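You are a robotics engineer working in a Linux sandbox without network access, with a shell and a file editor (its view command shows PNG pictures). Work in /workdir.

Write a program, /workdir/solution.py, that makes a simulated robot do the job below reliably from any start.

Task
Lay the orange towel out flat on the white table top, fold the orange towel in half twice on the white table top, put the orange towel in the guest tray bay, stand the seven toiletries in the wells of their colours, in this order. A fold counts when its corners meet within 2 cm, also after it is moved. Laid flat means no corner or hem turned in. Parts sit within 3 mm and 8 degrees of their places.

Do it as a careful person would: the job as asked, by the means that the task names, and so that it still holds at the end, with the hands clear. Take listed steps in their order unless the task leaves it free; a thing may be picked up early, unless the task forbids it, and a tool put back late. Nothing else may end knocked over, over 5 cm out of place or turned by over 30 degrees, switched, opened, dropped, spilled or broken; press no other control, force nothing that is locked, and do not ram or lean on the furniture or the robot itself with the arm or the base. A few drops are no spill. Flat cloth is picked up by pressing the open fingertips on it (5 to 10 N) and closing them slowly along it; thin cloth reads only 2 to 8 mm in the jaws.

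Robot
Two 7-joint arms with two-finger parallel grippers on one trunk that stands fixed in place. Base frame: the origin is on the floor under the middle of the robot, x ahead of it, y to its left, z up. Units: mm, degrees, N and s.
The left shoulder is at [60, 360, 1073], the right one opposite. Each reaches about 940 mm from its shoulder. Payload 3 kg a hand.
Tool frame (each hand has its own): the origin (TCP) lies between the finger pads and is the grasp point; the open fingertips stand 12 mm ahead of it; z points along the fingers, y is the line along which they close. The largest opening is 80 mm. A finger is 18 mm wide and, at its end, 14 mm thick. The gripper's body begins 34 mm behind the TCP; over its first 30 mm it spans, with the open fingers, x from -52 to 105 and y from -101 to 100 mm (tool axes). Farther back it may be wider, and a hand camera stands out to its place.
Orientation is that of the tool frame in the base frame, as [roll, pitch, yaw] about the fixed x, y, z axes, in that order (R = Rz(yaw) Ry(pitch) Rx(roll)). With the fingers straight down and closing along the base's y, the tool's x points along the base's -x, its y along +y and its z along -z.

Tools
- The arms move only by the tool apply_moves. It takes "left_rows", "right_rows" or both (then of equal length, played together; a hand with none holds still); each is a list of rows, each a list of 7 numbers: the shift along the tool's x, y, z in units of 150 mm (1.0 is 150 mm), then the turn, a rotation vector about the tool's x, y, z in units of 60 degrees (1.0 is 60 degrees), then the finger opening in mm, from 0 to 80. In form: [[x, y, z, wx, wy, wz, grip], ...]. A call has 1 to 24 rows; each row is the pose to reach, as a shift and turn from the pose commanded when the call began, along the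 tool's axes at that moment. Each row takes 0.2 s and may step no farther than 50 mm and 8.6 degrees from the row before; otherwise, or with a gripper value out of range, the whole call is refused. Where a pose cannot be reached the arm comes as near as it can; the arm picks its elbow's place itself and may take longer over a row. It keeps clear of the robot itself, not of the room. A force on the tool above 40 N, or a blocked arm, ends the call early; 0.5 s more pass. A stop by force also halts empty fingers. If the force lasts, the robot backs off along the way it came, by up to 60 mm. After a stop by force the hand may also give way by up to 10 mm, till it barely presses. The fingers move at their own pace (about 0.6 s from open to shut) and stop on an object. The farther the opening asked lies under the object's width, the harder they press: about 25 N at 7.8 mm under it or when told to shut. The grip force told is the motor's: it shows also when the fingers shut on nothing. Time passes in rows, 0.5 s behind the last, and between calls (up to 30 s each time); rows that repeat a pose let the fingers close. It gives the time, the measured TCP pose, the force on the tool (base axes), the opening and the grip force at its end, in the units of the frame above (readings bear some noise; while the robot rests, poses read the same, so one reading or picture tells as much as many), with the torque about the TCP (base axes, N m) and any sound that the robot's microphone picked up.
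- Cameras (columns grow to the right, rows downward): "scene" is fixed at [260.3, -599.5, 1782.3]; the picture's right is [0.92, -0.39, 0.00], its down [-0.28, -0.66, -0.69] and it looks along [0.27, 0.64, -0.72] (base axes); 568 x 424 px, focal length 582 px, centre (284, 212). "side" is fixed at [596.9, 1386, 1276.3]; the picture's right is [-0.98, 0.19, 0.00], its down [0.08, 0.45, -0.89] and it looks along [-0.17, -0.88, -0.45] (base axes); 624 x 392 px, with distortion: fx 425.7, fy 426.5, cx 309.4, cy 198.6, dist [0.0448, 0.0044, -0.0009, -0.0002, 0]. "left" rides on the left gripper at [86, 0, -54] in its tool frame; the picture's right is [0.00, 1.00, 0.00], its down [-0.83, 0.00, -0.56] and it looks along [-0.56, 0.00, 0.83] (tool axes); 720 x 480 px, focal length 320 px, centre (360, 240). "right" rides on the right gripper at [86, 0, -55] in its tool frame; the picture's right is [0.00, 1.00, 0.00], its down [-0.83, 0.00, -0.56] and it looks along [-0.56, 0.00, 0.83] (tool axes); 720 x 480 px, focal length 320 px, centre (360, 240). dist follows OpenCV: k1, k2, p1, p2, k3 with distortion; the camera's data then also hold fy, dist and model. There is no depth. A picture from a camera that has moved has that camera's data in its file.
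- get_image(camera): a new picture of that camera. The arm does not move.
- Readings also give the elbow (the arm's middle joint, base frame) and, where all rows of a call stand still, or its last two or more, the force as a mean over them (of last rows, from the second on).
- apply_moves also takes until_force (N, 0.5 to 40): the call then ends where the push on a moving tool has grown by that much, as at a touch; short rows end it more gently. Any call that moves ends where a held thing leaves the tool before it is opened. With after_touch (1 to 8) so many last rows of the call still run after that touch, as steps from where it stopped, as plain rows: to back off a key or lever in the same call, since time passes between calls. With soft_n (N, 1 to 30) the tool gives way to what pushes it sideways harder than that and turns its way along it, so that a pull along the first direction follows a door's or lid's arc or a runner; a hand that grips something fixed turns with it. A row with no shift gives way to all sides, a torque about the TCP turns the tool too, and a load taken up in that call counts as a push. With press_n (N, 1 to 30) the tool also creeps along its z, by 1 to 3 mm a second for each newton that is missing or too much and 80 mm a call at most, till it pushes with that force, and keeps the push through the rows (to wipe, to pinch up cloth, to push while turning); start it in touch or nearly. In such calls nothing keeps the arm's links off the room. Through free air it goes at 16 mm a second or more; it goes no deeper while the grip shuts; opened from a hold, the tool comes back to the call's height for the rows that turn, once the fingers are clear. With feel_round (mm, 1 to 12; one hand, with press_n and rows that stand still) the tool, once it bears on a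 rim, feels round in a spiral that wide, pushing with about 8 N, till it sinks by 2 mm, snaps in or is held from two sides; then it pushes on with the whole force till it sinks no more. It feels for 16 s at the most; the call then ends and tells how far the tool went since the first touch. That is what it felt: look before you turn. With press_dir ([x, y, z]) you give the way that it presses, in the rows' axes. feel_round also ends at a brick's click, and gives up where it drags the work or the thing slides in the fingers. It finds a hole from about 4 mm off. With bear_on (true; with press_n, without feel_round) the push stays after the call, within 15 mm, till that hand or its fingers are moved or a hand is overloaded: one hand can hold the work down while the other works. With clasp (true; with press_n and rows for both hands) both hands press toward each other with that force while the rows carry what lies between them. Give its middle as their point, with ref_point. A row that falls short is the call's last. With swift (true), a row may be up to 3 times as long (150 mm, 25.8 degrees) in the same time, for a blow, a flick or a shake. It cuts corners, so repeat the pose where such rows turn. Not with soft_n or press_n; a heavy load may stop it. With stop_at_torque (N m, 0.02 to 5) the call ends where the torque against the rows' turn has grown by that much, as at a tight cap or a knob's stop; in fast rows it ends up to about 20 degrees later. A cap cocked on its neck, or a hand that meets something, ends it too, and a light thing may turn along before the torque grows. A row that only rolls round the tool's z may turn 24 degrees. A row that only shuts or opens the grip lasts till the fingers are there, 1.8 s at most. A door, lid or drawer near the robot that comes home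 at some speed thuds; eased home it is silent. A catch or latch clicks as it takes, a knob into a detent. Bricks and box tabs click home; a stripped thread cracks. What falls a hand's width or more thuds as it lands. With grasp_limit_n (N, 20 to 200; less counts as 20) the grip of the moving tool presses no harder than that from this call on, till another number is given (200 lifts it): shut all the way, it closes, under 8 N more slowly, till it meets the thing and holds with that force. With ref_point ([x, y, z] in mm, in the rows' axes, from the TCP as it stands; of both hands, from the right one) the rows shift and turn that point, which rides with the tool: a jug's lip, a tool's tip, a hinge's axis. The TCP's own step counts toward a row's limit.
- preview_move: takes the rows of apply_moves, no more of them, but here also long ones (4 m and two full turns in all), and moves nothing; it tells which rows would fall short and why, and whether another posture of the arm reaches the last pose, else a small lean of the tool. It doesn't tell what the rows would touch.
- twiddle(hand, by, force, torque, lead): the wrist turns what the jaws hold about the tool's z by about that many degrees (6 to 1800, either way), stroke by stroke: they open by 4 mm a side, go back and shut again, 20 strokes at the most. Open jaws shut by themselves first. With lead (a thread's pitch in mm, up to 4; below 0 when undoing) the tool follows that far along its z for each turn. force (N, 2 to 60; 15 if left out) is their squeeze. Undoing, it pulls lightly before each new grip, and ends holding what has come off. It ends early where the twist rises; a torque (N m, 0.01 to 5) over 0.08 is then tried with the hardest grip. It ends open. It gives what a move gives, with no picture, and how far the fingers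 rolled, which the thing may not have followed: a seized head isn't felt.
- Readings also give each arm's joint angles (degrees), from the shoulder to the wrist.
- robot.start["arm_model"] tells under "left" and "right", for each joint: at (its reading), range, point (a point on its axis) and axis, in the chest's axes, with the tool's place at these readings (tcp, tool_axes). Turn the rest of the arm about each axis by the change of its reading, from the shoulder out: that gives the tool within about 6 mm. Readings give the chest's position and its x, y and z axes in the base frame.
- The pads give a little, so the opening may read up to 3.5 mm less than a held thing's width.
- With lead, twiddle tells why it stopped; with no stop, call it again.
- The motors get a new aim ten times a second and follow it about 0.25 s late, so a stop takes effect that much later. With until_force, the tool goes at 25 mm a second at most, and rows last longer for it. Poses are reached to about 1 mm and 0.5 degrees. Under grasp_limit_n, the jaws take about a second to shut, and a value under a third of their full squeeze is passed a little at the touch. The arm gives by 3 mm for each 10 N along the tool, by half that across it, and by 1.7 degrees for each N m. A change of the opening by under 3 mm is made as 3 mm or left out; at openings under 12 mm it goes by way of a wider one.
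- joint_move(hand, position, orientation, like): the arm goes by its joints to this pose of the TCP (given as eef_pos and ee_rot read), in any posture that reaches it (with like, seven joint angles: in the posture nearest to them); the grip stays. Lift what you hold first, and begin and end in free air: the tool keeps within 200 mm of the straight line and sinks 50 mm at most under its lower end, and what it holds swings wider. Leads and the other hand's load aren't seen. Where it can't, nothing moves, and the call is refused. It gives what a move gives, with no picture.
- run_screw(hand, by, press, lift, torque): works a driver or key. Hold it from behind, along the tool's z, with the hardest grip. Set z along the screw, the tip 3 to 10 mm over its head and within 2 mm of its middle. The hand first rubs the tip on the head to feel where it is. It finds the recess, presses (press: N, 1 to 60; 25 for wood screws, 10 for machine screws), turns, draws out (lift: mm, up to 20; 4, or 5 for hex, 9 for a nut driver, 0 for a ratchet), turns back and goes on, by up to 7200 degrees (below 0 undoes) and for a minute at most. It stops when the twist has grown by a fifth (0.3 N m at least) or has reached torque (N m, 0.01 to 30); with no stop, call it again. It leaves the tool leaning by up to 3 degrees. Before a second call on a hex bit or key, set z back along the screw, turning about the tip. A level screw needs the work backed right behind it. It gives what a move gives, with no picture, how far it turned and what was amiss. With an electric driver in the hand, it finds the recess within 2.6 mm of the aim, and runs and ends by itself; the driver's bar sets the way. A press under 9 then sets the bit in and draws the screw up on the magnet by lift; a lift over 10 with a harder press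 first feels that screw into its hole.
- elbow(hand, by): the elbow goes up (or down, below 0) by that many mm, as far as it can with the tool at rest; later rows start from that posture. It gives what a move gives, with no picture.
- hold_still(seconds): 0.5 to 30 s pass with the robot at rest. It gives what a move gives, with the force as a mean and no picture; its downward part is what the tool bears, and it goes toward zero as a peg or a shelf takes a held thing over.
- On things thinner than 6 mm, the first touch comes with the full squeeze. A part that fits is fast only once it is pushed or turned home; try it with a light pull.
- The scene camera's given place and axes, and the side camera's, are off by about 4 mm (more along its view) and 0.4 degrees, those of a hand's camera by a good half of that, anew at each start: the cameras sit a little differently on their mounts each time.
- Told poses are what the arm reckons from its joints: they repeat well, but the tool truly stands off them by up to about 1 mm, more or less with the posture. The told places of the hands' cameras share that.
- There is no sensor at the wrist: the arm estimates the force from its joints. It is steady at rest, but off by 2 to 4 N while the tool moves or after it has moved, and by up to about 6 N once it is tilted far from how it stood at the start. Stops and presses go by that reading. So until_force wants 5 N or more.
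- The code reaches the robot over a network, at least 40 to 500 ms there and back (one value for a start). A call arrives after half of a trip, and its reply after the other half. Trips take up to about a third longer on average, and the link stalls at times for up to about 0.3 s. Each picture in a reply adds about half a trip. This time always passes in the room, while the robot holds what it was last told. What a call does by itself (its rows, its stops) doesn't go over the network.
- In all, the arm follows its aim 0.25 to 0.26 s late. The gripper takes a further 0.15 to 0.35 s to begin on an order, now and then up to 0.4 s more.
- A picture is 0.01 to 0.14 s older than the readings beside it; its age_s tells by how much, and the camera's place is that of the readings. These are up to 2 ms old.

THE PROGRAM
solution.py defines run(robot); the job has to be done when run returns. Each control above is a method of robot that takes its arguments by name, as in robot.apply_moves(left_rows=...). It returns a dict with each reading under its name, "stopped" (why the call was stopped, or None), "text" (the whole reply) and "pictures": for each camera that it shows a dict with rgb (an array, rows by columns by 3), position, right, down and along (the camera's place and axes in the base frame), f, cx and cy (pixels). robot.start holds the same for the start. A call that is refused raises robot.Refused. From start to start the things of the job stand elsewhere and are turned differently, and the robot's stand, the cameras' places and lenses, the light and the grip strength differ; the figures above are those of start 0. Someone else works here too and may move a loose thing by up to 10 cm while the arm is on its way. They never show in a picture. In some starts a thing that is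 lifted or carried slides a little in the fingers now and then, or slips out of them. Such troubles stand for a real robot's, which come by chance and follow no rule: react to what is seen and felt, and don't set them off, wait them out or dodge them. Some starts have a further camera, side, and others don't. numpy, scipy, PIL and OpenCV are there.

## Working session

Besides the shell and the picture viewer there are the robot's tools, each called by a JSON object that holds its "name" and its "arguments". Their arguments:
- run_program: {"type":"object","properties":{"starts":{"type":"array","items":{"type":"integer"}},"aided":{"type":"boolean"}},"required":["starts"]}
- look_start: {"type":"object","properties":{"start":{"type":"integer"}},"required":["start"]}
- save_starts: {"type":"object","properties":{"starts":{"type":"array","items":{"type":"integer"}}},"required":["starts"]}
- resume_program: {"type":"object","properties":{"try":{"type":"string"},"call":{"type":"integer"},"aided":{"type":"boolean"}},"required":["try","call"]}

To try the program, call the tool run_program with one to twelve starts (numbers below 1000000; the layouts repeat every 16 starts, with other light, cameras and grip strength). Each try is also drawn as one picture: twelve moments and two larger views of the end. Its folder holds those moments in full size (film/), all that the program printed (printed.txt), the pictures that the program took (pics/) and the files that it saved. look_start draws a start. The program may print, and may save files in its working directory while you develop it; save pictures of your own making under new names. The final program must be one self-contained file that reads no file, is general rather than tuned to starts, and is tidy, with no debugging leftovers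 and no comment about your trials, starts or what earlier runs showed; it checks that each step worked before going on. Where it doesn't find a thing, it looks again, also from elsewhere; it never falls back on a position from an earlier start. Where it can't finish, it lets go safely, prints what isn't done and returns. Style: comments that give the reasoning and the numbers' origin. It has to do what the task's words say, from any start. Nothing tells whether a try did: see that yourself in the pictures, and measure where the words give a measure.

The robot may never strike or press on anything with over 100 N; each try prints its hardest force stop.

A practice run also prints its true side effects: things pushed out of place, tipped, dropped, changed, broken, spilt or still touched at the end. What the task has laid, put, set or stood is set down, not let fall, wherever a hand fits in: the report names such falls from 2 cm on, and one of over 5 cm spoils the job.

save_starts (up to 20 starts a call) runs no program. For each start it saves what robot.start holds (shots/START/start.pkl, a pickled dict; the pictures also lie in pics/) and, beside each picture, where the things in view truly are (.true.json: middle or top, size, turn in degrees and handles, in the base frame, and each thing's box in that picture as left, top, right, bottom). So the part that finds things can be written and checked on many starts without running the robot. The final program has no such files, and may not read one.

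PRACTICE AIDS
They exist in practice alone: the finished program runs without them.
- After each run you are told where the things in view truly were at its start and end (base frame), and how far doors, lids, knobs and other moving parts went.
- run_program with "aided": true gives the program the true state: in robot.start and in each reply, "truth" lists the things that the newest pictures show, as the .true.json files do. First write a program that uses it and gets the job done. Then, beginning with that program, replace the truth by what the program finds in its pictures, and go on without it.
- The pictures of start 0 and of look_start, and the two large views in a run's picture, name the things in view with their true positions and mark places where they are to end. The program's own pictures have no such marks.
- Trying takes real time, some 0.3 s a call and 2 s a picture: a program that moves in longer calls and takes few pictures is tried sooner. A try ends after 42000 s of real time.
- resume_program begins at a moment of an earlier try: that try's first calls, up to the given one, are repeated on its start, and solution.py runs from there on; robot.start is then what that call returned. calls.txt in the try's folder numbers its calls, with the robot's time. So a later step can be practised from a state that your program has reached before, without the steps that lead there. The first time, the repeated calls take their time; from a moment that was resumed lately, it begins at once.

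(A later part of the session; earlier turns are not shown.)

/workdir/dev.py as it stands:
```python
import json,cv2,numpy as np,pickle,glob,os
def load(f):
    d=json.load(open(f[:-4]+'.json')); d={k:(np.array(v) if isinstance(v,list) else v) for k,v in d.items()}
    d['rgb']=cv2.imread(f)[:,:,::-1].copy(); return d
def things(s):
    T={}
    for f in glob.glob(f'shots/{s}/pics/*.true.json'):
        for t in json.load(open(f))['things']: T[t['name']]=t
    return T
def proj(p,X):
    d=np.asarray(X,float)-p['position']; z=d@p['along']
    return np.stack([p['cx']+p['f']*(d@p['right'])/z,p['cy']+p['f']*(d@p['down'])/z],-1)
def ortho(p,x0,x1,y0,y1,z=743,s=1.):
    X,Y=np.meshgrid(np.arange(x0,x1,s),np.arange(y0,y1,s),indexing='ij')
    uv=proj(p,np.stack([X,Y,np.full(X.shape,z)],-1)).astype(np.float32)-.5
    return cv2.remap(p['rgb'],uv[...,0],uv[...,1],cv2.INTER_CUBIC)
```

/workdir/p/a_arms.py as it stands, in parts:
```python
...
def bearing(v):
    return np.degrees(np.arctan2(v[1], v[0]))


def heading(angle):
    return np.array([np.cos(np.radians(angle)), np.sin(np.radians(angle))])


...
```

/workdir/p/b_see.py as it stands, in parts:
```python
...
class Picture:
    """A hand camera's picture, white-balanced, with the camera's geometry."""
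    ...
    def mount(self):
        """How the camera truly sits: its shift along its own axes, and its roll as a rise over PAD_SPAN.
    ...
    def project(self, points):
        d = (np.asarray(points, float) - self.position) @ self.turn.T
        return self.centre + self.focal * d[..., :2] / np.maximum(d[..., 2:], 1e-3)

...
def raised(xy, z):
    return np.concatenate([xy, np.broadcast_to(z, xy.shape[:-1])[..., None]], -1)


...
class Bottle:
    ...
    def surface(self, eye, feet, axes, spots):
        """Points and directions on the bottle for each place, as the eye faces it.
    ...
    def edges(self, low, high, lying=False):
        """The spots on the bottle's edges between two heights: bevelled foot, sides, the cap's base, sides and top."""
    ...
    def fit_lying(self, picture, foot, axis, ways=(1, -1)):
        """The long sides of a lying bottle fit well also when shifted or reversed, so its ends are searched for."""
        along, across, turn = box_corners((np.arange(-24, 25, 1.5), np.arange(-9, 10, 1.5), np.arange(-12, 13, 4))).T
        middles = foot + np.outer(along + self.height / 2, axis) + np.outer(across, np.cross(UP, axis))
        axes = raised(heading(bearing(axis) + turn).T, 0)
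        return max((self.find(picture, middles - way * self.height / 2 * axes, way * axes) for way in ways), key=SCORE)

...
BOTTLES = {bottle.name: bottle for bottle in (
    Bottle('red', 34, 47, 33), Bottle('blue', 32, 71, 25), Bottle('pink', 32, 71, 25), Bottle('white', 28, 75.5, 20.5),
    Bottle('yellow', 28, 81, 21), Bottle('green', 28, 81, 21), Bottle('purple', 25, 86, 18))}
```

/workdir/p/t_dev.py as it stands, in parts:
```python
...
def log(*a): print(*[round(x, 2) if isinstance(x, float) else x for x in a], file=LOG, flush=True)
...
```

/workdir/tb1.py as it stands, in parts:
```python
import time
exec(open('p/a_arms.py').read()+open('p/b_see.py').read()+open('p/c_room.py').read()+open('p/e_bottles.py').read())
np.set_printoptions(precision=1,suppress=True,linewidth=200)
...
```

```bash
cd /workdir && ls runs/031_start41/pics | grep png | tr '\n' ' ' | cut -c1-700; cat > tv16.py <<'EOF'
import sys,glob
from dev import *
exec(open('p/a_arms.py').read()+open('p/b_see.py').read())
np.set_printoptions(precision=1,suppress=True,linewidth=200)
tiles=[]
for f,c,a in eval(sys.argv[1]):
    f=glob.glob('runs/031_start41/pics/%03d_*.png'%f)[0]
    s=load(f); p=Picture(s); p=Picture(s,80,p.mount()); b=BOTTLES['blue']; c=np.array(c,float); ax=raised(heading(a),0)
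    for way in (1,-1):
        foot,axis,sc=b.fit_lying(p,c-ax*b.height/2,ax,(way,)); uv=p.project(c)
        im=cv2.getRectSubPix(s['rgb'][:,:,::-1].copy(),(221,221),tuple(map(float,np.round(uv)))); im=cv2.resize(im,None,fx=1.5,fy=1.5,interpolation=cv2.INTER_CUBIC)
        for q in (p.project(b.surface(p.position,foot[None],axis[None],b.edges(0,99,True))[0][0])-np.round(uv)+110.5)*1.5: cv2.circle(im,tuple(q.astype(int).tolist()),1,(0,0,255),-1)
        cv2.putText(im,f"{sc:.2f} {bearing(axis):.0f}",(3,15),0,.5,(0,0,0),1); tiles.append(im)
cv2.imwrite('v/m.jpg',np.vstack([np.hstack(tiles[i:i+4]) for i in range(0,len(tiles),4)]))
EOF
```

```text
126_left.png 127_right.png 129_right.png 132_right.png 135_right.png 138_right.png 140_right.png 142_right.png 145_right.png 147_right.png 149_left.png 152_right.png 154_right.png 156_right.png 160_right.png 162_right.png 170_right.png 173_right.png 183_right.png 190_right.png 194_right.png 200_right.png 203_right.png 215_right.png 217_right.png 219_right.png 222_right.png 224_right.png 237_right.png 239_right.png 245_right.png 247_right.png 249_right.png 251_right.png 253_right.png 256_right.png 258_right.png 260_right.png 262_right.png 264_right.png 266_right.png 269_right.png 275_right.png 278_right.png 285_right.png 292_right.png 295_right.png 297_right.png 299_right.png 301_right.png 30
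```

```bash
cd /workdir && ls runs/031_start41/pics | grep png | head -8 | tr '\n' ' '; python3 tv16.py "[(162,(712,-75,756),69),(170,(731,-53,756),90)]" 2>&1 | tail -3; grep -n -B1 -m4 "   lying" runs/031_start41/log.txt | cut -c1-100; grep -n get_i runs/031_start41/calls.txt | sed -n '30,60p' | cut -c1-60
```

```text
126_left.png 127_right.png 129_right.png 132_right.png 135_right.png 138_right.png 140_right.png 142_right.png 93-[69] get_i 1s t=None {'camera': 'right'} 
94:   lying [719.8 -41.6 756. ] [-0.3 -0.9 -0. ] 0.56
--
96-[71] get_i 1s t=None {'camera': 'right'} 
97:   lying [721.7 -45.5 756. ] [-0.3 -1.   0. ] 0.63
--
120-[88] get_i 1s t=None {'camera': 'right'} 
121:   lying [726.4 -18.5 756. ] [ 0.1 -1.  -0. ] 0.61
--
123-[90] get_i 1s t=None {'camera': 'right'} 
124:   lying [729.9 -24.1 756. ] [ 0. -1.  0.] 0.57
106:106 173.2 s get_image
109:109 181.1 s get_image
111:111 185.7 s get_image
113:113 190.0 s get_image
115:115 193.5 s get_image
117:117 197.3 s get_image
119:119 201.2 s get_image
121:121 206.7 s get_image
123:123 212.5 s get_image
125:125 217.3 s get_image
127:127 221.1 s get_image
130:130 229.3 s get_image
132:132 238.2 s get_image
138:138 255.7 s get_image
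141:141 259.7 s get_image
150:150 279.3 s get_image
156:156 298.8 s get_image
159:159 302.9 s get_image
165:165 315.4 s get_image
167:167 320.3 s get_image
178:178 345.4 s get_image
180:180 348.9 s get_image
182:182 352.5 s get_image
184:184 356.4 s get_image
186:186 362.0 s get_image
198:198 393.0 s get_image
200:200 396.2 s get_image
205:205 405.0 s get_image
207:207 408.7 s get_image
209:209 413.7 s get_image
211:211 418.6 s get_image
```

```bash
cd /workdir && cat >> dev.py <<'EOF'
def pic_of(run,call):
    import re
    calls=[int(m.group(1)) for m in re.finditer(r'^\[(\d+)\] get_i',open(run+'/log.txt').read(),re.M)]
    pics=[f for f in sorted(glob.glob(run+'/pics/*.png'),key=lambda f:int(os.path.basename(f).split('_')[0])) if not os.path.basename(f).startswith('000')]
    return pics[len(pics)-len(calls)+calls.index(call)]
EOF
sed -i "s#f=glob.glob('runs/031_start41/pics/%03d_\*.png'%f)\[0\]#f=pic_of('runs/031_start41',f)#" tv16.py; python3 tv16.py "[(69,(712,-75,756),69),(71,(712,-75,756),69),(88,(731,-53,756),90),(90,(731,-53,756),90)]" 2>&1 | tail -3
```

```text
(no output)
```

View /workdir/v/m.jpg

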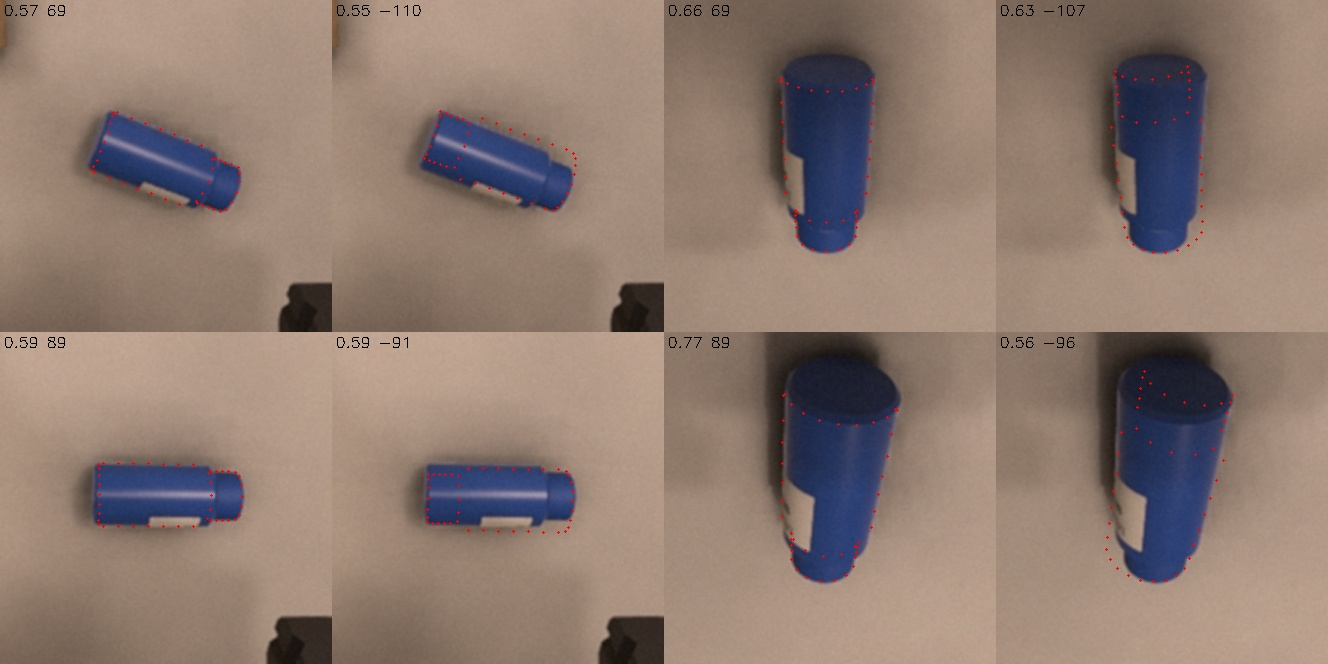

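```bash
cd /workdir && wc -l p/*.py && cat p/a_arms.py
```

```text
  279 p/a_arms.py
  385 p/b_see.py
  185 p/c_room.py
  374 p/e_bottles.py
    8 p/t_bottles.py
   28 p/t_dev.py
    8 p/t_lying.py
   19 p/t_survey.py
 1286 total
"""Lay out and fold the orange towel, put it in the tray's bay, stand the toiletries in their wells.

Lengths are in mm and angles in degrees, in the robot's base frame. Everything is found with the two
hand cameras, and is looked at again just before it is touched, since loose things may be moved.
"""
import collections
import contextlib
import itertools
import operator

import cv2
import numpy as np
from scipy import ndimage, optimize, sparse, spatial
from scipy.spatial.transform import Rotation

HANDS = ('left', 'right')
SIDE = {'left': 1, 'right': -1}
SHOULDER = {'left': np.array([60., 360, 1073]), 'right': np.array([60., -360, 1073])}
CAMERA = np.array([85.5, 0, -54])   # a hand camera's place in the tool frame
CAMERA_TILT = 34.2                  # angle between its view and the fingers
TABLE = 740.                        # height of the table top
TRAVEL = TABLE + 150                # fingertips at this height clear everything that stands on the table


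class Trouble(Exception):
    """A step went wrong; the caller looks again and retries, or gives up."""


# ---------------------------------------------------------------- geometry

def norm(v):
    return float(np.linalg.norm(v))


def unit(v):
    return np.array(v, float) / max(norm(v), 1e-9)


def bearing(v):
    return np.degrees(np.arctan2(v[1], v[0]))


def heading(angle):
    return np.array([np.cos(np.radians(angle)), np.sin(np.radians(angle))])


def normal(v):
    """v turned left by a right angle."""
    return np.array([-v[1], v[0]])


def wrap(angle, middle=0.):
    return (angle - middle + 180) % 360 - 180 + middle


# A pose is [x, y, z, yaw, lean_x, lean_y, grip]. At yaw 0 the fingers close along the base's y and the
# camera is on the robot's side. The lean tells where the fingers point, in degrees from straight down.
# Yaw is kept unwrapped, so that interpolating it never winds the wrist through its end stop.

def axes(pose):
    lean = Rotation.from_rotvec([pose[5], -pose[4], 0], degrees=True)
    return (lean * Rotation.from_euler('z', pose[3], degrees=True)).as_matrix() @ np.diag([-1., 1, -1])


def lifted(pose, by, grip=None):
    pose = pose + by * np.eye(7)[2]
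    pose[6] = pose[6] if grip is None else grip
    return pose


def pitched(point, yaw, pitch, grip):
    """A pose that leans about the jaws' closing line; the camera sinks with a pitch above 0."""
    return np.array([*point, yaw, *(pitch * heading(yaw)), grip])


def middle_yaw(hand, xy):
    """The yaw at which the last joint (range -209 to 119) is in the middle of its travel."""
    return bearing(np.asarray(xy[:2]) - SHOULDER[hand][:2]) - 45 * SIDE[hand]


def easy_yaw(hand, xy, yaw, limit=140):
    """This yaw, or the one opposite (the jaws are symmetric) if the wrist would be near its stop."""
    middle = middle_yaw(hand, xy)
    return wrap(yaw if abs(wrap(yaw - middle)) < limit else yaw + 180, middle)


def stretch(hand, pose):
    """Distance from shoulder to wrist, which lies 207 behind the TCP and 88 off the tool's axis."""
    z = axes(pose)[:, 2]
    w = pose[:3] - SHOULDER[hand] - 207 * z
    return norm(w - 88 * unit(w - (w @ z) * z))


def in_reach(hand, pose):
    """Upper arm and forearm span 719 when straight and 241 when the elbow is as shut as the robot lets it go."""
    return 243 < stretch(hand, pose) < 708


def least_lean(hand, point):
    """The smallest lean toward or away from the shoulder with which the hand reaches a point."""
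    out = unit(point[:2] - SHOULDER[hand][:2])
    for angle in sorted(range(-40, 61, 2), key=abs):
        if in_reach(hand, np.array([*point[:3], 0, *(angle * out), 0])):
            break
    return angle * out


# ---------------------------------------------------------------- arms

class Arms:
    """Moves the hands through absolute poses and keeps track of what was commanded."""

    def __init__(self, robot):
        self.robot = robot
        self.reply = robot.hold_still(seconds=.5)
        self.pose = {hand: self.measured(hand) for hand in HANDS}
        for hand in HANDS:
            self.pose[hand][6] = 0 if self.reply[hand + '_gripper_force'] > 10 else min(80, round(self.gap(hand)))
        self.free_x = 660.      # up to here a hand can turn and lean without meeting the wall's rail
        self.mount = {}         # each hand camera's mounting error, found in its first picture

    def gap(self, hand):
        return self.reply[hand + '_finger_gap']

    def measured(self, hand):
        turn = Rotation.from_euler('xyz', self.reply[hand + '_ee_rot'], degrees=True).as_matrix()
        point, z = np.array(self.reply[hand + '_eef_pos']), turn[:, 2]
        lean = unit(z[:2]) * np.degrees(np.arctan2(norm(z[:2]), -z[2]))
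        x = Rotation.from_rotvec([-lean[1], lean[0], 0], degrees=True).apply(turn[:, 0])
        return np.array([*point, wrap(bearing(-x), middle_yaw(hand, point)), *lean, 0.])

    def sync(self, hand):
        self.pose[hand][:6] = self.measured(hand)[:6]

    @staticmethod
    def changed(hand, pose, xy=None, z=None, yaw=None, lean=None, grip=None):
        """A copy of the pose with some parts replaced; a moved hand leans as little as it can."""
        pose = pose.copy()
        for where, value in ((slice(0, 2), xy), (2, z), (3, yaw), (slice(4, 6), lean), (6, grip)):
            if value is not None:
                pose[where] = value
        if lean is None and (xy is not None or z is not None):
            pose[4:6] = least_lean(hand, pose)
        return pose

    def plan(self, ways, step):
        """Cuts the hands' ways into rows of at most `step` mm and 7.8 degrees (the limit is 8.6)."""
        rows, last = [], {hand: self.pose[hand] for hand in ways}
        for marks in zip(*ways.values()):
            goal = {hand: self.changed(hand, last[hand], **mark) if isinstance(mark, dict) else np.array(mark, float)
                    for hand, mark in zip(ways, marks)}
            moves = [goal[hand] - last[hand] for hand in ways]
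            count = int(np.ceil(max(max(1, norm(d[:3]) / step, norm(d[3:6]) / 7.8) for d in moves)))
            rows += [{hand: last[hand] + d * (i + 1) / count for hand, d in zip(ways, moves)} for i in range(count)]
            last = goal
        return rows

    def relative(self, hand, pose):
        back = axes(self.pose[hand]).T
        turn = Rotation.from_matrix(back @ axes(pose)).as_rotvec(degrees=True)
        return [float(v) for v in (*(back @ (pose - self.pose[hand])[:3] / 150), *(turn / 60), np.clip(pose[6], 0, 80))]

    def move(self, ways, step=45., least_gap=None, **options):
        """Takes each hand along its way, a list of poses or of changes to the pose before.

        Returns why the robot stopped early, or None. A stop that was not asked for raises Trouble.
        With least_gap, the way ends as soon as the fingers are found to have closed past that.
        """
        rows = self.plan(ways, step)
        while rows:
            batch, rows = rows[:24], rows[24:]
            self.reply = self.robot.apply_moves(
                **{hand + '_rows': [self.relative(hand, row[hand]) for row in batch] for hand in ways}, **options)
            stopped = self.reply['stopped']
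            for hand in ways:
                self.pose[hand] = batch[-1][hand].copy()
                if stopped or 'press_n' in options:
                    self.sync(hand)
            if least_gap and any(self.gap(hand) < least_gap for hand in ways):
                return 'slipped'
            if not stopped:
                if any(norm((self.measured(hand) - self.pose[hand])[:3]) > 20 for hand in ways):
                    log([l for l in self.reply['text'].split('\n') if 'short' in l])
                    for hand in ways:
                        self.sync(hand)
                    raise Trouble('the arm fell short of its aim')
                continue
            if 'left the' not in stopped:
                if options.keys() & {'until_force', 'feel_round'}:
                    return stopped
                raise Trouble(f'the arm was stopped: {stopped}')
            # Cloth settling in the jaws is also told as a loss, so finish the way and judge afterwards.
            done = np.argmin([sum(norm((row[h] - self.pose[h])[:6]) + .1 * abs(row[h][6] - self.gap(h)) for h in ways)
                              for row in batch])
            rest = batch[min(done + 1, len(batch) - 1):] + rows
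            for hand in ways:
                self.pose[hand][6] = batch[done][hand][6]
            rows = self.plan({hand: [row[hand] for row in rest] for hand in ways}, step)
        return None

    def can_follow(self, hand, *way):
        rows = self.plan({hand: list(way)}, 150)
        rows = [self.relative(hand, rows[i][hand]) for i in np.unique(np.linspace(0, len(rows) - 1, 24).round().astype(int))]
        text = self.robot.preview_move(**{hand + '_rows': rows})['text']
        log('PREVIEW', text)
        return 'short by' not in text

    def go(self, hand, *way, **options):
        return self.move({hand: list(way)}, **options)

    def withdrawn(self, hand):
        """The way up to travel height and back from the wall, without turning."""
        up = self.pose[hand].copy()
        up[2] = max(up[2], TRAVEL)
        back = up.copy()
        back[0] = min(back[0], self.free_x)
        if not in_reach(hand, back):
            back[4:6] = least_lean(hand, back)
        return [up, back]

    def park(self, *hands):
        """Out to the hand's own side, where it hinders neither the other arm nor its view."""
        spots = {hand: np.array([340., 680 * SIDE[hand]]) for hand in hands}
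        ways = {hand: self.withdrawn(hand) + [dict(xy=spot, z=TABLE + 280, yaw=0, grip=80)]
                for hand, spot in spots.items() if norm(self.pose[hand][:2] - spot) > 10}
        for hand in ways:
            self.unwind(hand)
            ways[hand][:2] = self.withdrawn(hand)
        if ways:
            self.move(ways)

    def unwind(self, hand):
        """Elbow and forearm drift sideways over many moves, toward their stops; this sets them upright again."""
        joints = self.reply[hand + '_joint angles']
        if abs(joints[2]) < 55 and abs(joints[4]) < 85:
            return
        with contextlib.suppress(Trouble):
            self.go(hand, *self.withdrawn(hand))
            self.go(hand, lifted(self.pose[hand], max(TABLE + 230 - self.pose[hand][2], 0)))
        out = bearing(self.pose[hand][:2] - SHOULDER[hand][:2])
        spot = SHOULDER[hand][:2] + 430 * heading(out)
        try:
            self.reply = self.robot.joint_move(hand=hand, position=[*spot.tolist(), TABLE + 260], orientation=[180, 0, 180],
                                               like=[float(out), -10, 0, 140, 0, 50, float(out)])
        except self.robot.Refused:
            self.reply = self.robot.elbow(hand=hand, by=200)
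        self.sync(hand)

    def make_room(self, hand, xy):
        """Parks the other hand if it is empty and near the place where this one is going."""
        other = HANDS[hand == 'left']
        if self.pose[other][6] > 10 and SIDE[other] * (self.pose[other][1] - xy[1]) < 450:
            self.park(other)

    @staticmethod
    def viewpoint(xy, height, pitch=0., yaw=0.):
        """The pose that puts the camera over xy, looking `pitch` away from straight down toward `yaw`."""
        pose = pitched(np.zeros(3), yaw, pitch - CAMERA_TILT, 80)
        pose[:3] = np.array([*xy, TABLE + height]) - axes(pose) @ CAMERA
        return pose

    def picture(self, hand):
        shot = self.robot.get_image(camera=hand)['pictures'][hand]
        if hand not in self.mount and self.gap(hand) > 79:
            self.mount[hand] = Picture(shot).mount()
        return Picture(shot, self.gap(hand), self.mount.get(hand, np.zeros(4)))

    def look(self, hand, xy, height, pitch=0., yaw=0.):
        """A picture from over xy, or from as near to that as the arm gets, aimed at the same spot."""
        aim = xy + height * np.tan(np.radians(pitch)) * heading(yaw)
        for back in range(0, 400, 15):
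            eye = xy + back * unit(SHOULDER[hand][:2] - xy)
            pose = self.viewpoint(eye, height, np.degrees(np.arctan((aim - eye) @ heading(yaw) / height)), yaw)
            if stretch(hand, pose) < 690 and pose[0] < self.free_x + 30:
                break
        self.unwind(hand)
        self.make_room(hand, xy)
        self.go(hand, *self.withdrawn(hand), pose, pose)    # the repeated row lets the arm settle
        return self.picture(hand)
```

```bash
cd /workdir && cat p/b_see.py
```

```text
# ---------------------------------------------------------------- pictures

# Hue range and least saturation of each colour, after balancing on the white table.
COLOURS = {'red': (-12, 8, .5), 'towel': (10, 29, .3), 'bamboo': (30, 50, .25), 'yellow': (41, 62, .66),
           'green': (110, 160, .35), 'pale blue': (185, 225, .13), 'blue': (212, 240, .5),
           'purple': (255, 295, .3), 'pink': (312, 347, .25)}


# The straight edges of a wide open finger's pad, in the tool frame, as fitted to hand camera pictures.
PAD_EDGES = (((6.5, 41.5, 12), (6.5, 51.3, 12)), ((6.5, 51.3, 12), (6.5, 51.3, -4.5)),
             ((6.5, 49.3, -4.5), (-9.8, 49.3, -4.5)), ((-9.8, 49.3, -4.5), (-9.8, 42, -4.5)))
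PAD_SPAN = 50.


def in_camera(points):
    """Points of the tool frame along the camera's right, down and view."""
    c, s = heading(CAMERA_TILT)
    return (points - CAMERA) @ np.array([[0, 1, 0], [-c, 0, -s], [-s, 0, c]]).T


def box_corners(box):
    return np.array(list(itertools.product(*box)), float)


def finger_boxes(opening):
    """Tip and shank of both fingers as (x, y, z) ranges in the tool frame."""
    half = opening / 2
    return [((-width, width), sorted((side * (half + inner), side * (half + outer))), along)
            for side in (-1, 1) for width, inner, outer, along in ((10, 0, 15, (-10, 12)), (12, 4, 27, (-34, -6)))]


class Picture:
    """A hand camera's picture, white-balanced, with the camera's geometry."""

    def __init__(self, shot, opening=80, mount=(0, 0, 0, 0)):
        told = np.array([shot['right'], shot['down'], shot['along']], float)
        self.position = shot['position'] + np.array(mount[:3]) @ told
        self.turn = Rotation.from_euler('z', mount[3] / PAD_SPAN).as_matrix() @ told
        self.focal, self.centre = shot['f'], np.array([shot['cx'], shot['cy']]) - .5
        rgb = shot['rgb'].astype(np.float32)
        # The brighter half of the nearly grey pixels is table top.
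        some = rgb[::4, ::4].reshape(-1, 3)
        grey = some[some.min(1) >= min(.75, np.percentile(some.min(1) / (some.max(1) + 1), 90)) * (some.max(1) + 1)]
        self.rgb = rgb / np.median(grey[grey.max(1) >= np.median(grey.max(1))], 0)
        self.hue, self.saturation, self.value = cv2.split(
            cv2.cvtColor(cv2.GaussianBlur(self.rgb, (0, 0), .7), cv2.COLOR_RGB2HSV))
        # The hand's own fingers hide a part; the margin is for the camera's uncertain mount.
        self.clear, self.blurred = np.ones(rgb.shape[:2], np.float32), {}
        for box in finger_boxes(opening):
            self.cover(self.clear, shot['position'] + in_camera(box_corners(box)) @ told, 5)

    def mount(self):
        """How the camera truly sits: its shift along its own axes, and its roll as a rise over PAD_SPAN.

        The mount is off by some millimetres, more than a well's play. The black pads of the wide open
        fingers are in every picture at a known place, so their outline tells the error.
        """
        share = np.linspace(.2, .8, 6)[:, None]
        edges = [in_camera((a + share * (b - a)) * [1, side, 1]) for side in (-1, 1) for a, b in np.array(PAD_EDGES)]
        light = np.log(self.rgb.mean(2) + .03)

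        def score(p, image, width):
            roll = Rotation.from_euler('z', p[3] / PAD_SPAN).as_matrix()
            d = (np.array(edges) - p[:3]) @ roll.T
            uv = self.centre + self.focal * d[..., :2] / d[..., 2:]
            out = (uv[:, -1] - uv[:, 0])[:, None, ::-1] * [1, -1] * np.repeat([-1, 1], len(PAD_EDGES))[:, None, None]
            out *= width / np.linalg.norm(out, axis=-1, keepdims=True)
            inside, outside = (ndimage.map_coordinates(image, (uv + k * out).T[::-1], order=1) for k in (-1, 1))
            return np.mean(np.tanh((outside - inside) / 1.5))

        coarse, fine = (cv2.GaussianBlur(light, (0, 0), blur) for blur in (2.5, 1.))
        shifts = np.arange(-6, 7, 1.5)
        p = max(itertools.product(shifts, shifts, (-6, -3, 0, 3, 6), [0]), key=lambda q: score(np.array(q), coarse, 3))
        p = climb(lambda q: score(q, coarse, 3), np.array(p), 1.)[0]
        return climb(lambda q: score(q, fine, 1), p, .4)[0]

    def project(self, points):
        d = (np.asarray(points, float) - self.position) @ self.turn.T
        return self.centre + self.focal * d[..., :2] / np.maximum(d[..., 2:], 1e-3)

    def cover(self, image, points, margin):
        """Sets the outline of a convex body, and a margin in pixels round it, to zero."""
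        hull = cv2.convexHull(np.clip(self.project(points), -5000, 5000).round().astype(np.int32))
        cv2.fillConvexPoly(image, hull, 0)
        cv2.polylines(image, [hull], True, 0, 2 * margin + 1)

    def slopes(self, blur):
        """The products xx, xy and yy of the colours' slopes along columns and rows, blurred by some pixels."""
        if blur not in self.blurred:
            smooth = cv2.GaussianBlur(np.sqrt(self.rgb), (0, 0), 1.)
            x, y = (cv2.Sobel(smooth, -1, *order, scale=1 / 8) for order in ((1, 0), (0, 1)))
            products = np.stack([(x * x).sum(2), (x * y).sum(2), (y * y).sum(2)], -1) * self.clear[..., None]
            self.blurred[blur] = cv2.GaussianBlur(products, (0, 0), blur) if blur else products
        return self.blurred[blur]

    def colour(self, name):
        if name == 'white':
            return ((self.saturation < .17) & (self.value > .3)).astype(np.float32)
        low, high, saturation = COLOURS[name]
        inside = ((self.hue - low) % 360 < high - low) & (self.saturation > saturation) & (self.value > .12)
        return inside.astype(np.float32)

    def sample(self, image, points):
        """The image's values at a two-dimensional array of points in space; zero outside the picture."""
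        uv = self.project(points).astype(np.float32)
        if len(uv) > 30000:     # OpenCV takes no longer arrays
            return np.concatenate([self.sample(image, part) for part in np.array_split(points, 2)])
        return cv2.remap(image, uv[..., 0], uv[..., 1], cv2.INTER_LINEAR)


def grid(xs, ys, z):
    x, y = np.meshgrid(xs, ys, indexing='ij')
    return np.stack([x, y, np.full(x.shape, float(z))], -1)


def largest(mask):
    labels, count = ndimage.label(mask)
    return labels == 1 + np.argmax(np.bincount(labels.ravel())[1:]) if count else mask


def ring(radius, count=16):
    return radius * heading(np.arange(count) * 360 / count).T


def raised(xy, z):
    return np.concatenate([xy, np.broadcast_to(z, xy.shape[:-1])[..., None]], -1)


def climb(score, start, step):
    """The nearest maximum of a function of a few lengths."""
    simplex = np.vstack([start, start + step * np.eye(len(start))])
    best = optimize.minimize(lambda p: -score(p), start, method='Nelder-Mead',
                             options=dict(initial_simplex=simplex, xatol=.05, fatol=1e-4))
    return best.x, -best.fun


# ---------------------------------------------------------------- table and tray

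def table_edge(pictures, axis, start, sign, across):
    """The first straight, long drop in whiteness met going from `start` along an axis; None if unseen."""
    along = start + sign * np.arange(0, 900., 2)
    points = grid(along, np.arange(*across, 4.), TABLE)
    points = points if axis == 0 else points[..., [1, 0, 2]]
    drops = []
    for picture in pictures:
        white = picture.sample(picture.rgb.min(2), points)
        seen = picture.sample(picture.clear, points) > .99
        drops.append(np.ma.masked_array(1 - white[3:] / (white[:-3] + .01), ~(seen[3:] & seen[:-3])))
    drops = np.ma.concatenate(drops, axis=1)
    drop = np.where(drops.count(1) > 20, np.ma.median(drops, axis=1).filled(0), 0)
    found = np.nonzero((drop > .15) & (drop == ndimage.maximum_filter1d(drop, 7)))[0]
    return along[found[0]] + 3 * sign if len(found) else None


class Tray:
    """The tray's place. Its u axis runs along the row of wells, and v from the wells to the bay.

    Sizes as measured on the tray: 330 x 290 outside, 26 high, floors 6 thick; the bay is 314 x 210;
    the wells share the bay's length evenly, and each has a 30 x 17 colour patch beside it.
    """
    HALF = np.array([165., 145.])
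    RIM, FLOOR = TABLE + 26, TABLE + 6
    BAY, BAY_HALF = np.array([0., 32.]), np.array([157., 105.])
    ROW = (np.arange(7) - 3) * 314 / 7
    WELL, PATCH, PATCH_HALF = -118.6, -86.5, np.array([15., 8.5])

    def __init__(self, centre, angle, order=None):
        self.centre, self.angle, self.order = np.array(centre, float), angle, order

    def point(self, uv):
        u = heading(self.angle)
        return self.centre + np.asarray(uv, float) @ np.array([u, normal(u)])

    def local(self, xy):
        u = heading(self.angle)
        return (np.asarray(xy, float) - self.centre) @ np.array([u, normal(u)]).T

    def outline(self):
        return self.point(box_corners(zip(-self.HALF, self.HALF)))

    def well(self, name):
        return self.point([self.ROW[self.order.index(name)], self.WELL])

    def seat(self, name):
        return raised(self.well(name), self.FLOOR)

    def patch(self, index, scale=1.):
        """Points that fill the colour patch of a well."""
        inside = grid(np.linspace(-1, 1, 5), np.linspace(-1, 1, 4), 0)[..., :2] * self.PATCH_HALF * scale
        return raised(self.point(inside + [self.ROW[index], self.PATCH]), self.RIM)

    @classmethod
    def find(cls, picture):
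        """From a picture that shows most of the tray: its outline, then the side that has the patches."""
        points = grid(np.arange(150, 1100., 2), picture.position[1] + np.arange(-700, 700., 2), cls.RIM)
        labels, count = ndimage.label(ndimage.binary_opening(picture.sample(picture.colour('bamboo'), points) > .5))
        masks = [picture.colour(name) for name in BOTTLES]
        for label in range(1, count + 1):
            blob = points[labels == label][:, :2].astype(np.float32)
            if len(blob) * 4 < 50000:
                continue
            centre, size, angle = cv2.minAreaRect(blob)
            if np.abs(np.sort(size) - np.sort(2 * cls.HALF)).max() > 45:
                continue
            for quarter, shift in itertools.product(range(4), (0, -8, 8)):
                tray = cls(centre, wrap(angle + 90 * quarter))
                tray.centre = tray.point([0, shift])
                match = np.array([[picture.sample(mask, tray.patch(i, .6)).mean() for mask in masks] for i in range(7)])
                wells, names = optimize.linear_sum_assignment(-match)
                if np.sum(match[wells, names] > .5) >= 6:
                    tray.order = [list(BOTTLES)[i] for i in names]
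                    return tray.refined(picture, 14)
        return None

    def refined(self, picture, reach=6, focus=None, ignore=1.):
        """The tray shifted and turned so that the rims of its wells and patches lie on the picture's edges.

        With a focus (a well's name) what lies near that well counts most. The result's `match` is
        about 0.5 to 0.85 for a true fit, and under 0.3 if the tray isn't there.
        """
        spots, across = [], []
        for u, name in zip(self.ROW, self.order):
            spots.append([u, self.WELL] + ring(BOTTLES[name].radius + 1, 20))
            across.append(ring(1, 20))
            for side in ring(1, 4).round():
                spots.append([u, self.PATCH] + (side + np.linspace(-.7, .7, 5)[:, None] * normal(side)) * self.PATCH_HALF)
                across.append(np.tile(side, (5, 1)))
        spots, across = np.vstack(spots), np.vstack(across)
        pivot = np.array([self.ROW[self.order.index(focus)] if focus else 0, self.WELL])
        weight = np.exp(-(spots[:, 0] - pivot[0]) ** 2 / (2 * 50 ** 2)) if focus else 1
        pixel = norm(picture.position - raised(self.point(pivot), self.RIM)) / picture.focal
        image, clear = np.log(picture.rgb + .05), picture.clear * ignore

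        def moved(p):       # p: shift of the pivot along u and v, and of a point 135 along the row across it
            tray = Tray(self.centre, self.angle + np.degrees(p[2] / 135), self.order)
            tray.centre += self.point(pivot + p[:2]) - tray.point(pivot)
            return tray

        def score(p, blurred, width):
            points = raised(moved(p).point(spots + np.array([-width, width])[:, None, None] * across), self.RIM)
            seen = picture.sample(clear, points).min(0) * weight
            contrast = np.linalg.norm(np.diff(picture.sample(blurred, points), axis=0)[0], axis=-1)
            return np.sum(seen * np.tanh(contrast / .6)) / max(seen.sum(), 25 if focus else 80)

        coarse, fine = (cv2.GaussianBlur(image, (0, 0), blur) for blur in (1.5 / pixel, max(.8, .6 / pixel)))
        shifts = np.arange(-reach, reach + 1, 2.)
        p = max(itertools.product(shifts, shifts, [0.]), key=lambda q: score(np.array(q), coarse, 2.5))
        p, match = climb(lambda q: score(q, coarse, 2.5), np.array(p), 2.)
        tray = moved(climb(lambda q: score(q, fine, max(1.2 * pixel, .8)), p, .7)[0])
        tray.match = match
        return tray


WELL_DEPTH = Tray.RIM - Tray.FLOOR


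# ---------------------------------------------------------------- bottles

UP = np.array([0, 0, 1.])
SCORE = operator.itemgetter(2)     # of a sighting: (foot, axis, score)
FAINT_EDGE = .006       # slope per pixel just above the cameras' grain


class Bottle:
    """A toiletry: a cylinder with a cap, 15 high, on a bevelled shoulder. Sizes as measured in pictures.

    Its place is given by `foot`, the middle of its bottom, and `axis`, the unit vector toward its cap.
    """

    def __init__(self, name, diameter, height, cap):
        self.name, self.radius, self.height, self.cap = name, diameter / 2, height, cap / 2
        self.shoulder = height - (15 if cap < diameter - 4 else 0)

    def body(self, foot, axis=UP):
        """Points all over the surface."""
        levels = [(self.radius, along) for along in np.linspace(0, self.shoulder + 3, 7)]
        levels += [(radius, self.height + 3) for radius in (self.cap, self.cap / 3)]
        points = np.vstack([raised(ring(radius, 12), along) for radius, along in levels])
        return foot + Rotation.align_vectors([axis], [UP])[0].apply(points)

    def surface(self, eye, feet, axes, spots):
        """Points and directions on the bottle for each place, as the eye faces it.

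        Each spot is (radius, height, angle from the side that faces the eye, runs along the axis).
        """
        radius, along, angle, straight = np.array(spots, float).T
        to_eye = eye - feet
        near = to_eye - np.sum(to_eye * axes, -1, keepdims=True) * axes
        distance = np.linalg.norm(near, axis=-1, keepdims=True) + 1e-6
        near /= distance
        # From close by, the silhouette lies a little short of a right angle from the near side.
        angle = np.radians(angle) - straight * np.sign(angle) * np.arcsin(np.minimum(radius / distance, 1))
        near, side, axes = near[:, None], np.cross(axes, near)[:, None], np.broadcast_to(axes, feet.shape)[:, None]
        c, s = np.cos(angle)[..., None], np.sin(angle)[..., None]
        points = feet[:, None] + along[:, None] * axes + radius[:, None] * (c * near + s * side)
        return points, np.where(straight[:, None] > 0, axes, c * side - s * near)

    def edges(self, low, high, lying=False):
        """The spots on the bottle's edges between two heights: bevelled foot, sides, the cap's base, sides and top."""
        spots = [(self.radius, 1.5, angle, 0) for angle in np.linspace(-70, 70, 9)]
        spots += [(self.radius, along, angle, 1) for along in np.linspace(4, self.shoulder - 6, 7) for angle in (-90, 90)]
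        spots += [(self.cap, self.height, angle, 0) for angle in (range(-75, 90, 25) if lying else range(-165, 180, 30))]
        if self.shoulder < self.height:
            spots += [(self.cap + .5, self.shoulder, angle, 0) for angle in np.linspace(-60, 60, 5)]
            spots += [(self.cap, self.height - down, angle, 1) for down in (3, 6, 9, 12)[:2 + 2 * lying] for angle in (-90, 90)]
        elif lying:     # the jar's lid is as wide as its body; only the seam tells the ends apart
            spots += [(self.radius, self.height - 13, angle, 0) for angle in np.linspace(-60, 60, 7)]
        return [spot for spot in spots if low <= spot[1] <= high]

    def match(self, picture, feet, axes, blur, span=(0, 99)):
        """For each place, how well the edges lie along the picture's, up to 1. Without blur: how sharply."""
        points, along = self.surface(picture.position, feet, axes, self.edges(*span, abs(axes[0, 2]) < .5))
        dx, dy = np.moveaxis(picture.project(points + along) - picture.project(points), -1, 0)
        xx, xy, yy = np.moveaxis(picture.sample(picture.slopes(blur), points), -1, 0)
        across = np.maximum(xx * dy ** 2 - 2 * xy * dx * dy + yy * dx ** 2, 0) / (dx ** 2 + dy ** 2 + 1e-9)
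        return np.mean((2 * across - xx - yy) / (xx + yy + FAINT_EDGE ** 2) if blur else across ** .25, axis=1)

    def refined(self, picture, foot, axis, span):
        """The place shifted along the table, and swung if the bottle lies, till it fits best; and a score."""
        lying = abs(axis[2]) < .5

        def place(p):
            swung = unit(axis + np.cross(UP, axis) * p[-1] * lying / self.height)
            return (foot + [p[0], p[1], 0])[None], swung[None]

        p, score = climb(lambda q: self.match(picture, *place(q), 1., span)[0], np.zeros(2 + lying), 1.)
        feet, axes = place(climb(lambda q: self.match(picture, *place(q), 0, span)[0], p, .5)[0])
        return feet[0], axes[0], score

    def find(self, picture, feet, axes=UP, ignore=1., span=(0, 99)):
        """The best of the places at which the cap has the right colour: (foot, axis, score up to 1)."""
        axes = np.broadcast_to(axes, feet.shape)
        mask = picture.colour(self.name) * picture.clear * ignore
        keep = picture.sample(mask, (feet + (self.height - 5) * axes)[:, None])[:, 0] > .5
        if keep.any():
            cap = [(self.cap * .8, self.height - down, angle, 0) for down in (1, 6, 12) for angle in (-50, 0, 50)]
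            keep[keep] = picture.sample(mask, self.surface(picture.position, feet[keep], axes[keep], cap)[0]).mean(1) > .7
        if not keep.any():
            return feet[0], axes[0], 0.
        feet, axes = feet[keep], axes[keep]
        rough = self.match(picture, feet, axes, 2., span)
        some = np.argsort(rough)[-300:]
        best = some[np.argmax(rough[some] + 2 * self.match(picture, feet[some], axes[some], .7, span))]
        return self.refined(picture, feet[best], axes[best], span)

    def find_lying(self, picture, places, ignore):
        """As find, for the bottle lying with its cap over one of the places, where the picture has an edge nearby."""
        caps = places + self.radius * UP
        energy = picture.slopes(4.)[..., ::2].sum(2)
        edgy = picture.colour(self.name) * picture.clear * ignore * (energy > 2.5 * np.median(energy))
        caps = caps[picture.sample(edgy, caps[:, None])[:, 0] > .5]
        caps = caps[::1 + len(caps) // 3000]
        if not len(caps):
            return places[0], UP, 0.
        axes = np.tile(raised(ring(1, 36), 0), (len(caps), 1))
        foot, axis, _ = self.find(picture, np.repeat(caps, 36, axis=0) - (self.height - 5) * axes, axes, ignore)
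        return self.fit_lying(picture, foot, axis)

    def fit_lying(self, picture, foot, axis, ways=(1, -1)):
        """The long sides of a lying bottle fit well also when shifted or reversed, so its ends are searched for."""
        along, across, turn = box_corners((np.arange(-24, 25, 1.5), np.arange(-9, 10, 1.5), np.arange(-12, 13, 4))).T
        middles = foot + np.outer(along + self.height / 2, axis) + np.outer(across, np.cross(UP, axis))
        axes = raised(heading(bearing(axis) + turn).T, 0)
        return max((self.find(picture, middles - way * self.height / 2 * axes, way * axes) for way in ways), key=SCORE)

    def held_foot(self, picture, expected):
        """Where the foot of the held bottle is, if it is at the expected height; and a score.

        The rims of the label and of the well run alongside the foot's edge, which is the outermost
        one that has no wood on its inner side.
        """
        near = raised(unit((picture.position - expected)[:2]), 0)
        feet = expected + np.outer(np.arange(8, -8, -.5), near)
        wood = (np.abs(picture.hue - 33) < 20) & (picture.saturation > .2) & (picture.colour(self.name) < .5)
        inner = self.surface(picture.position, feet, UP, [(self.radius - 2, 1.5, a, 0) for a in range(-30, 31, 10)])[0]
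        score = self.match(picture, feet, UP[None], .7, (0, 2)) * (1 - picture.sample(wood.astype(np.float32), inner).mean(1))
        foot = feet[np.argmax((score > .8 * score.max()) & (score == ndimage.maximum_filter1d(score, 5)))]
        foot, _, score = self.refined(picture, foot, UP, (0, 20))
        return foot, score


BOTTLES = {bottle.name: bottle for bottle in (
    Bottle('red', 34, 47, 33), Bottle('blue', 32, 71, 25), Bottle('pink', 32, 71, 25), Bottle('white', 28, 75.5, 20.5),
    Bottle('yellow', 28, 81, 21), Bottle('green', 28, 81, 21), Bottle('purple', 25, 86, 18))}
```

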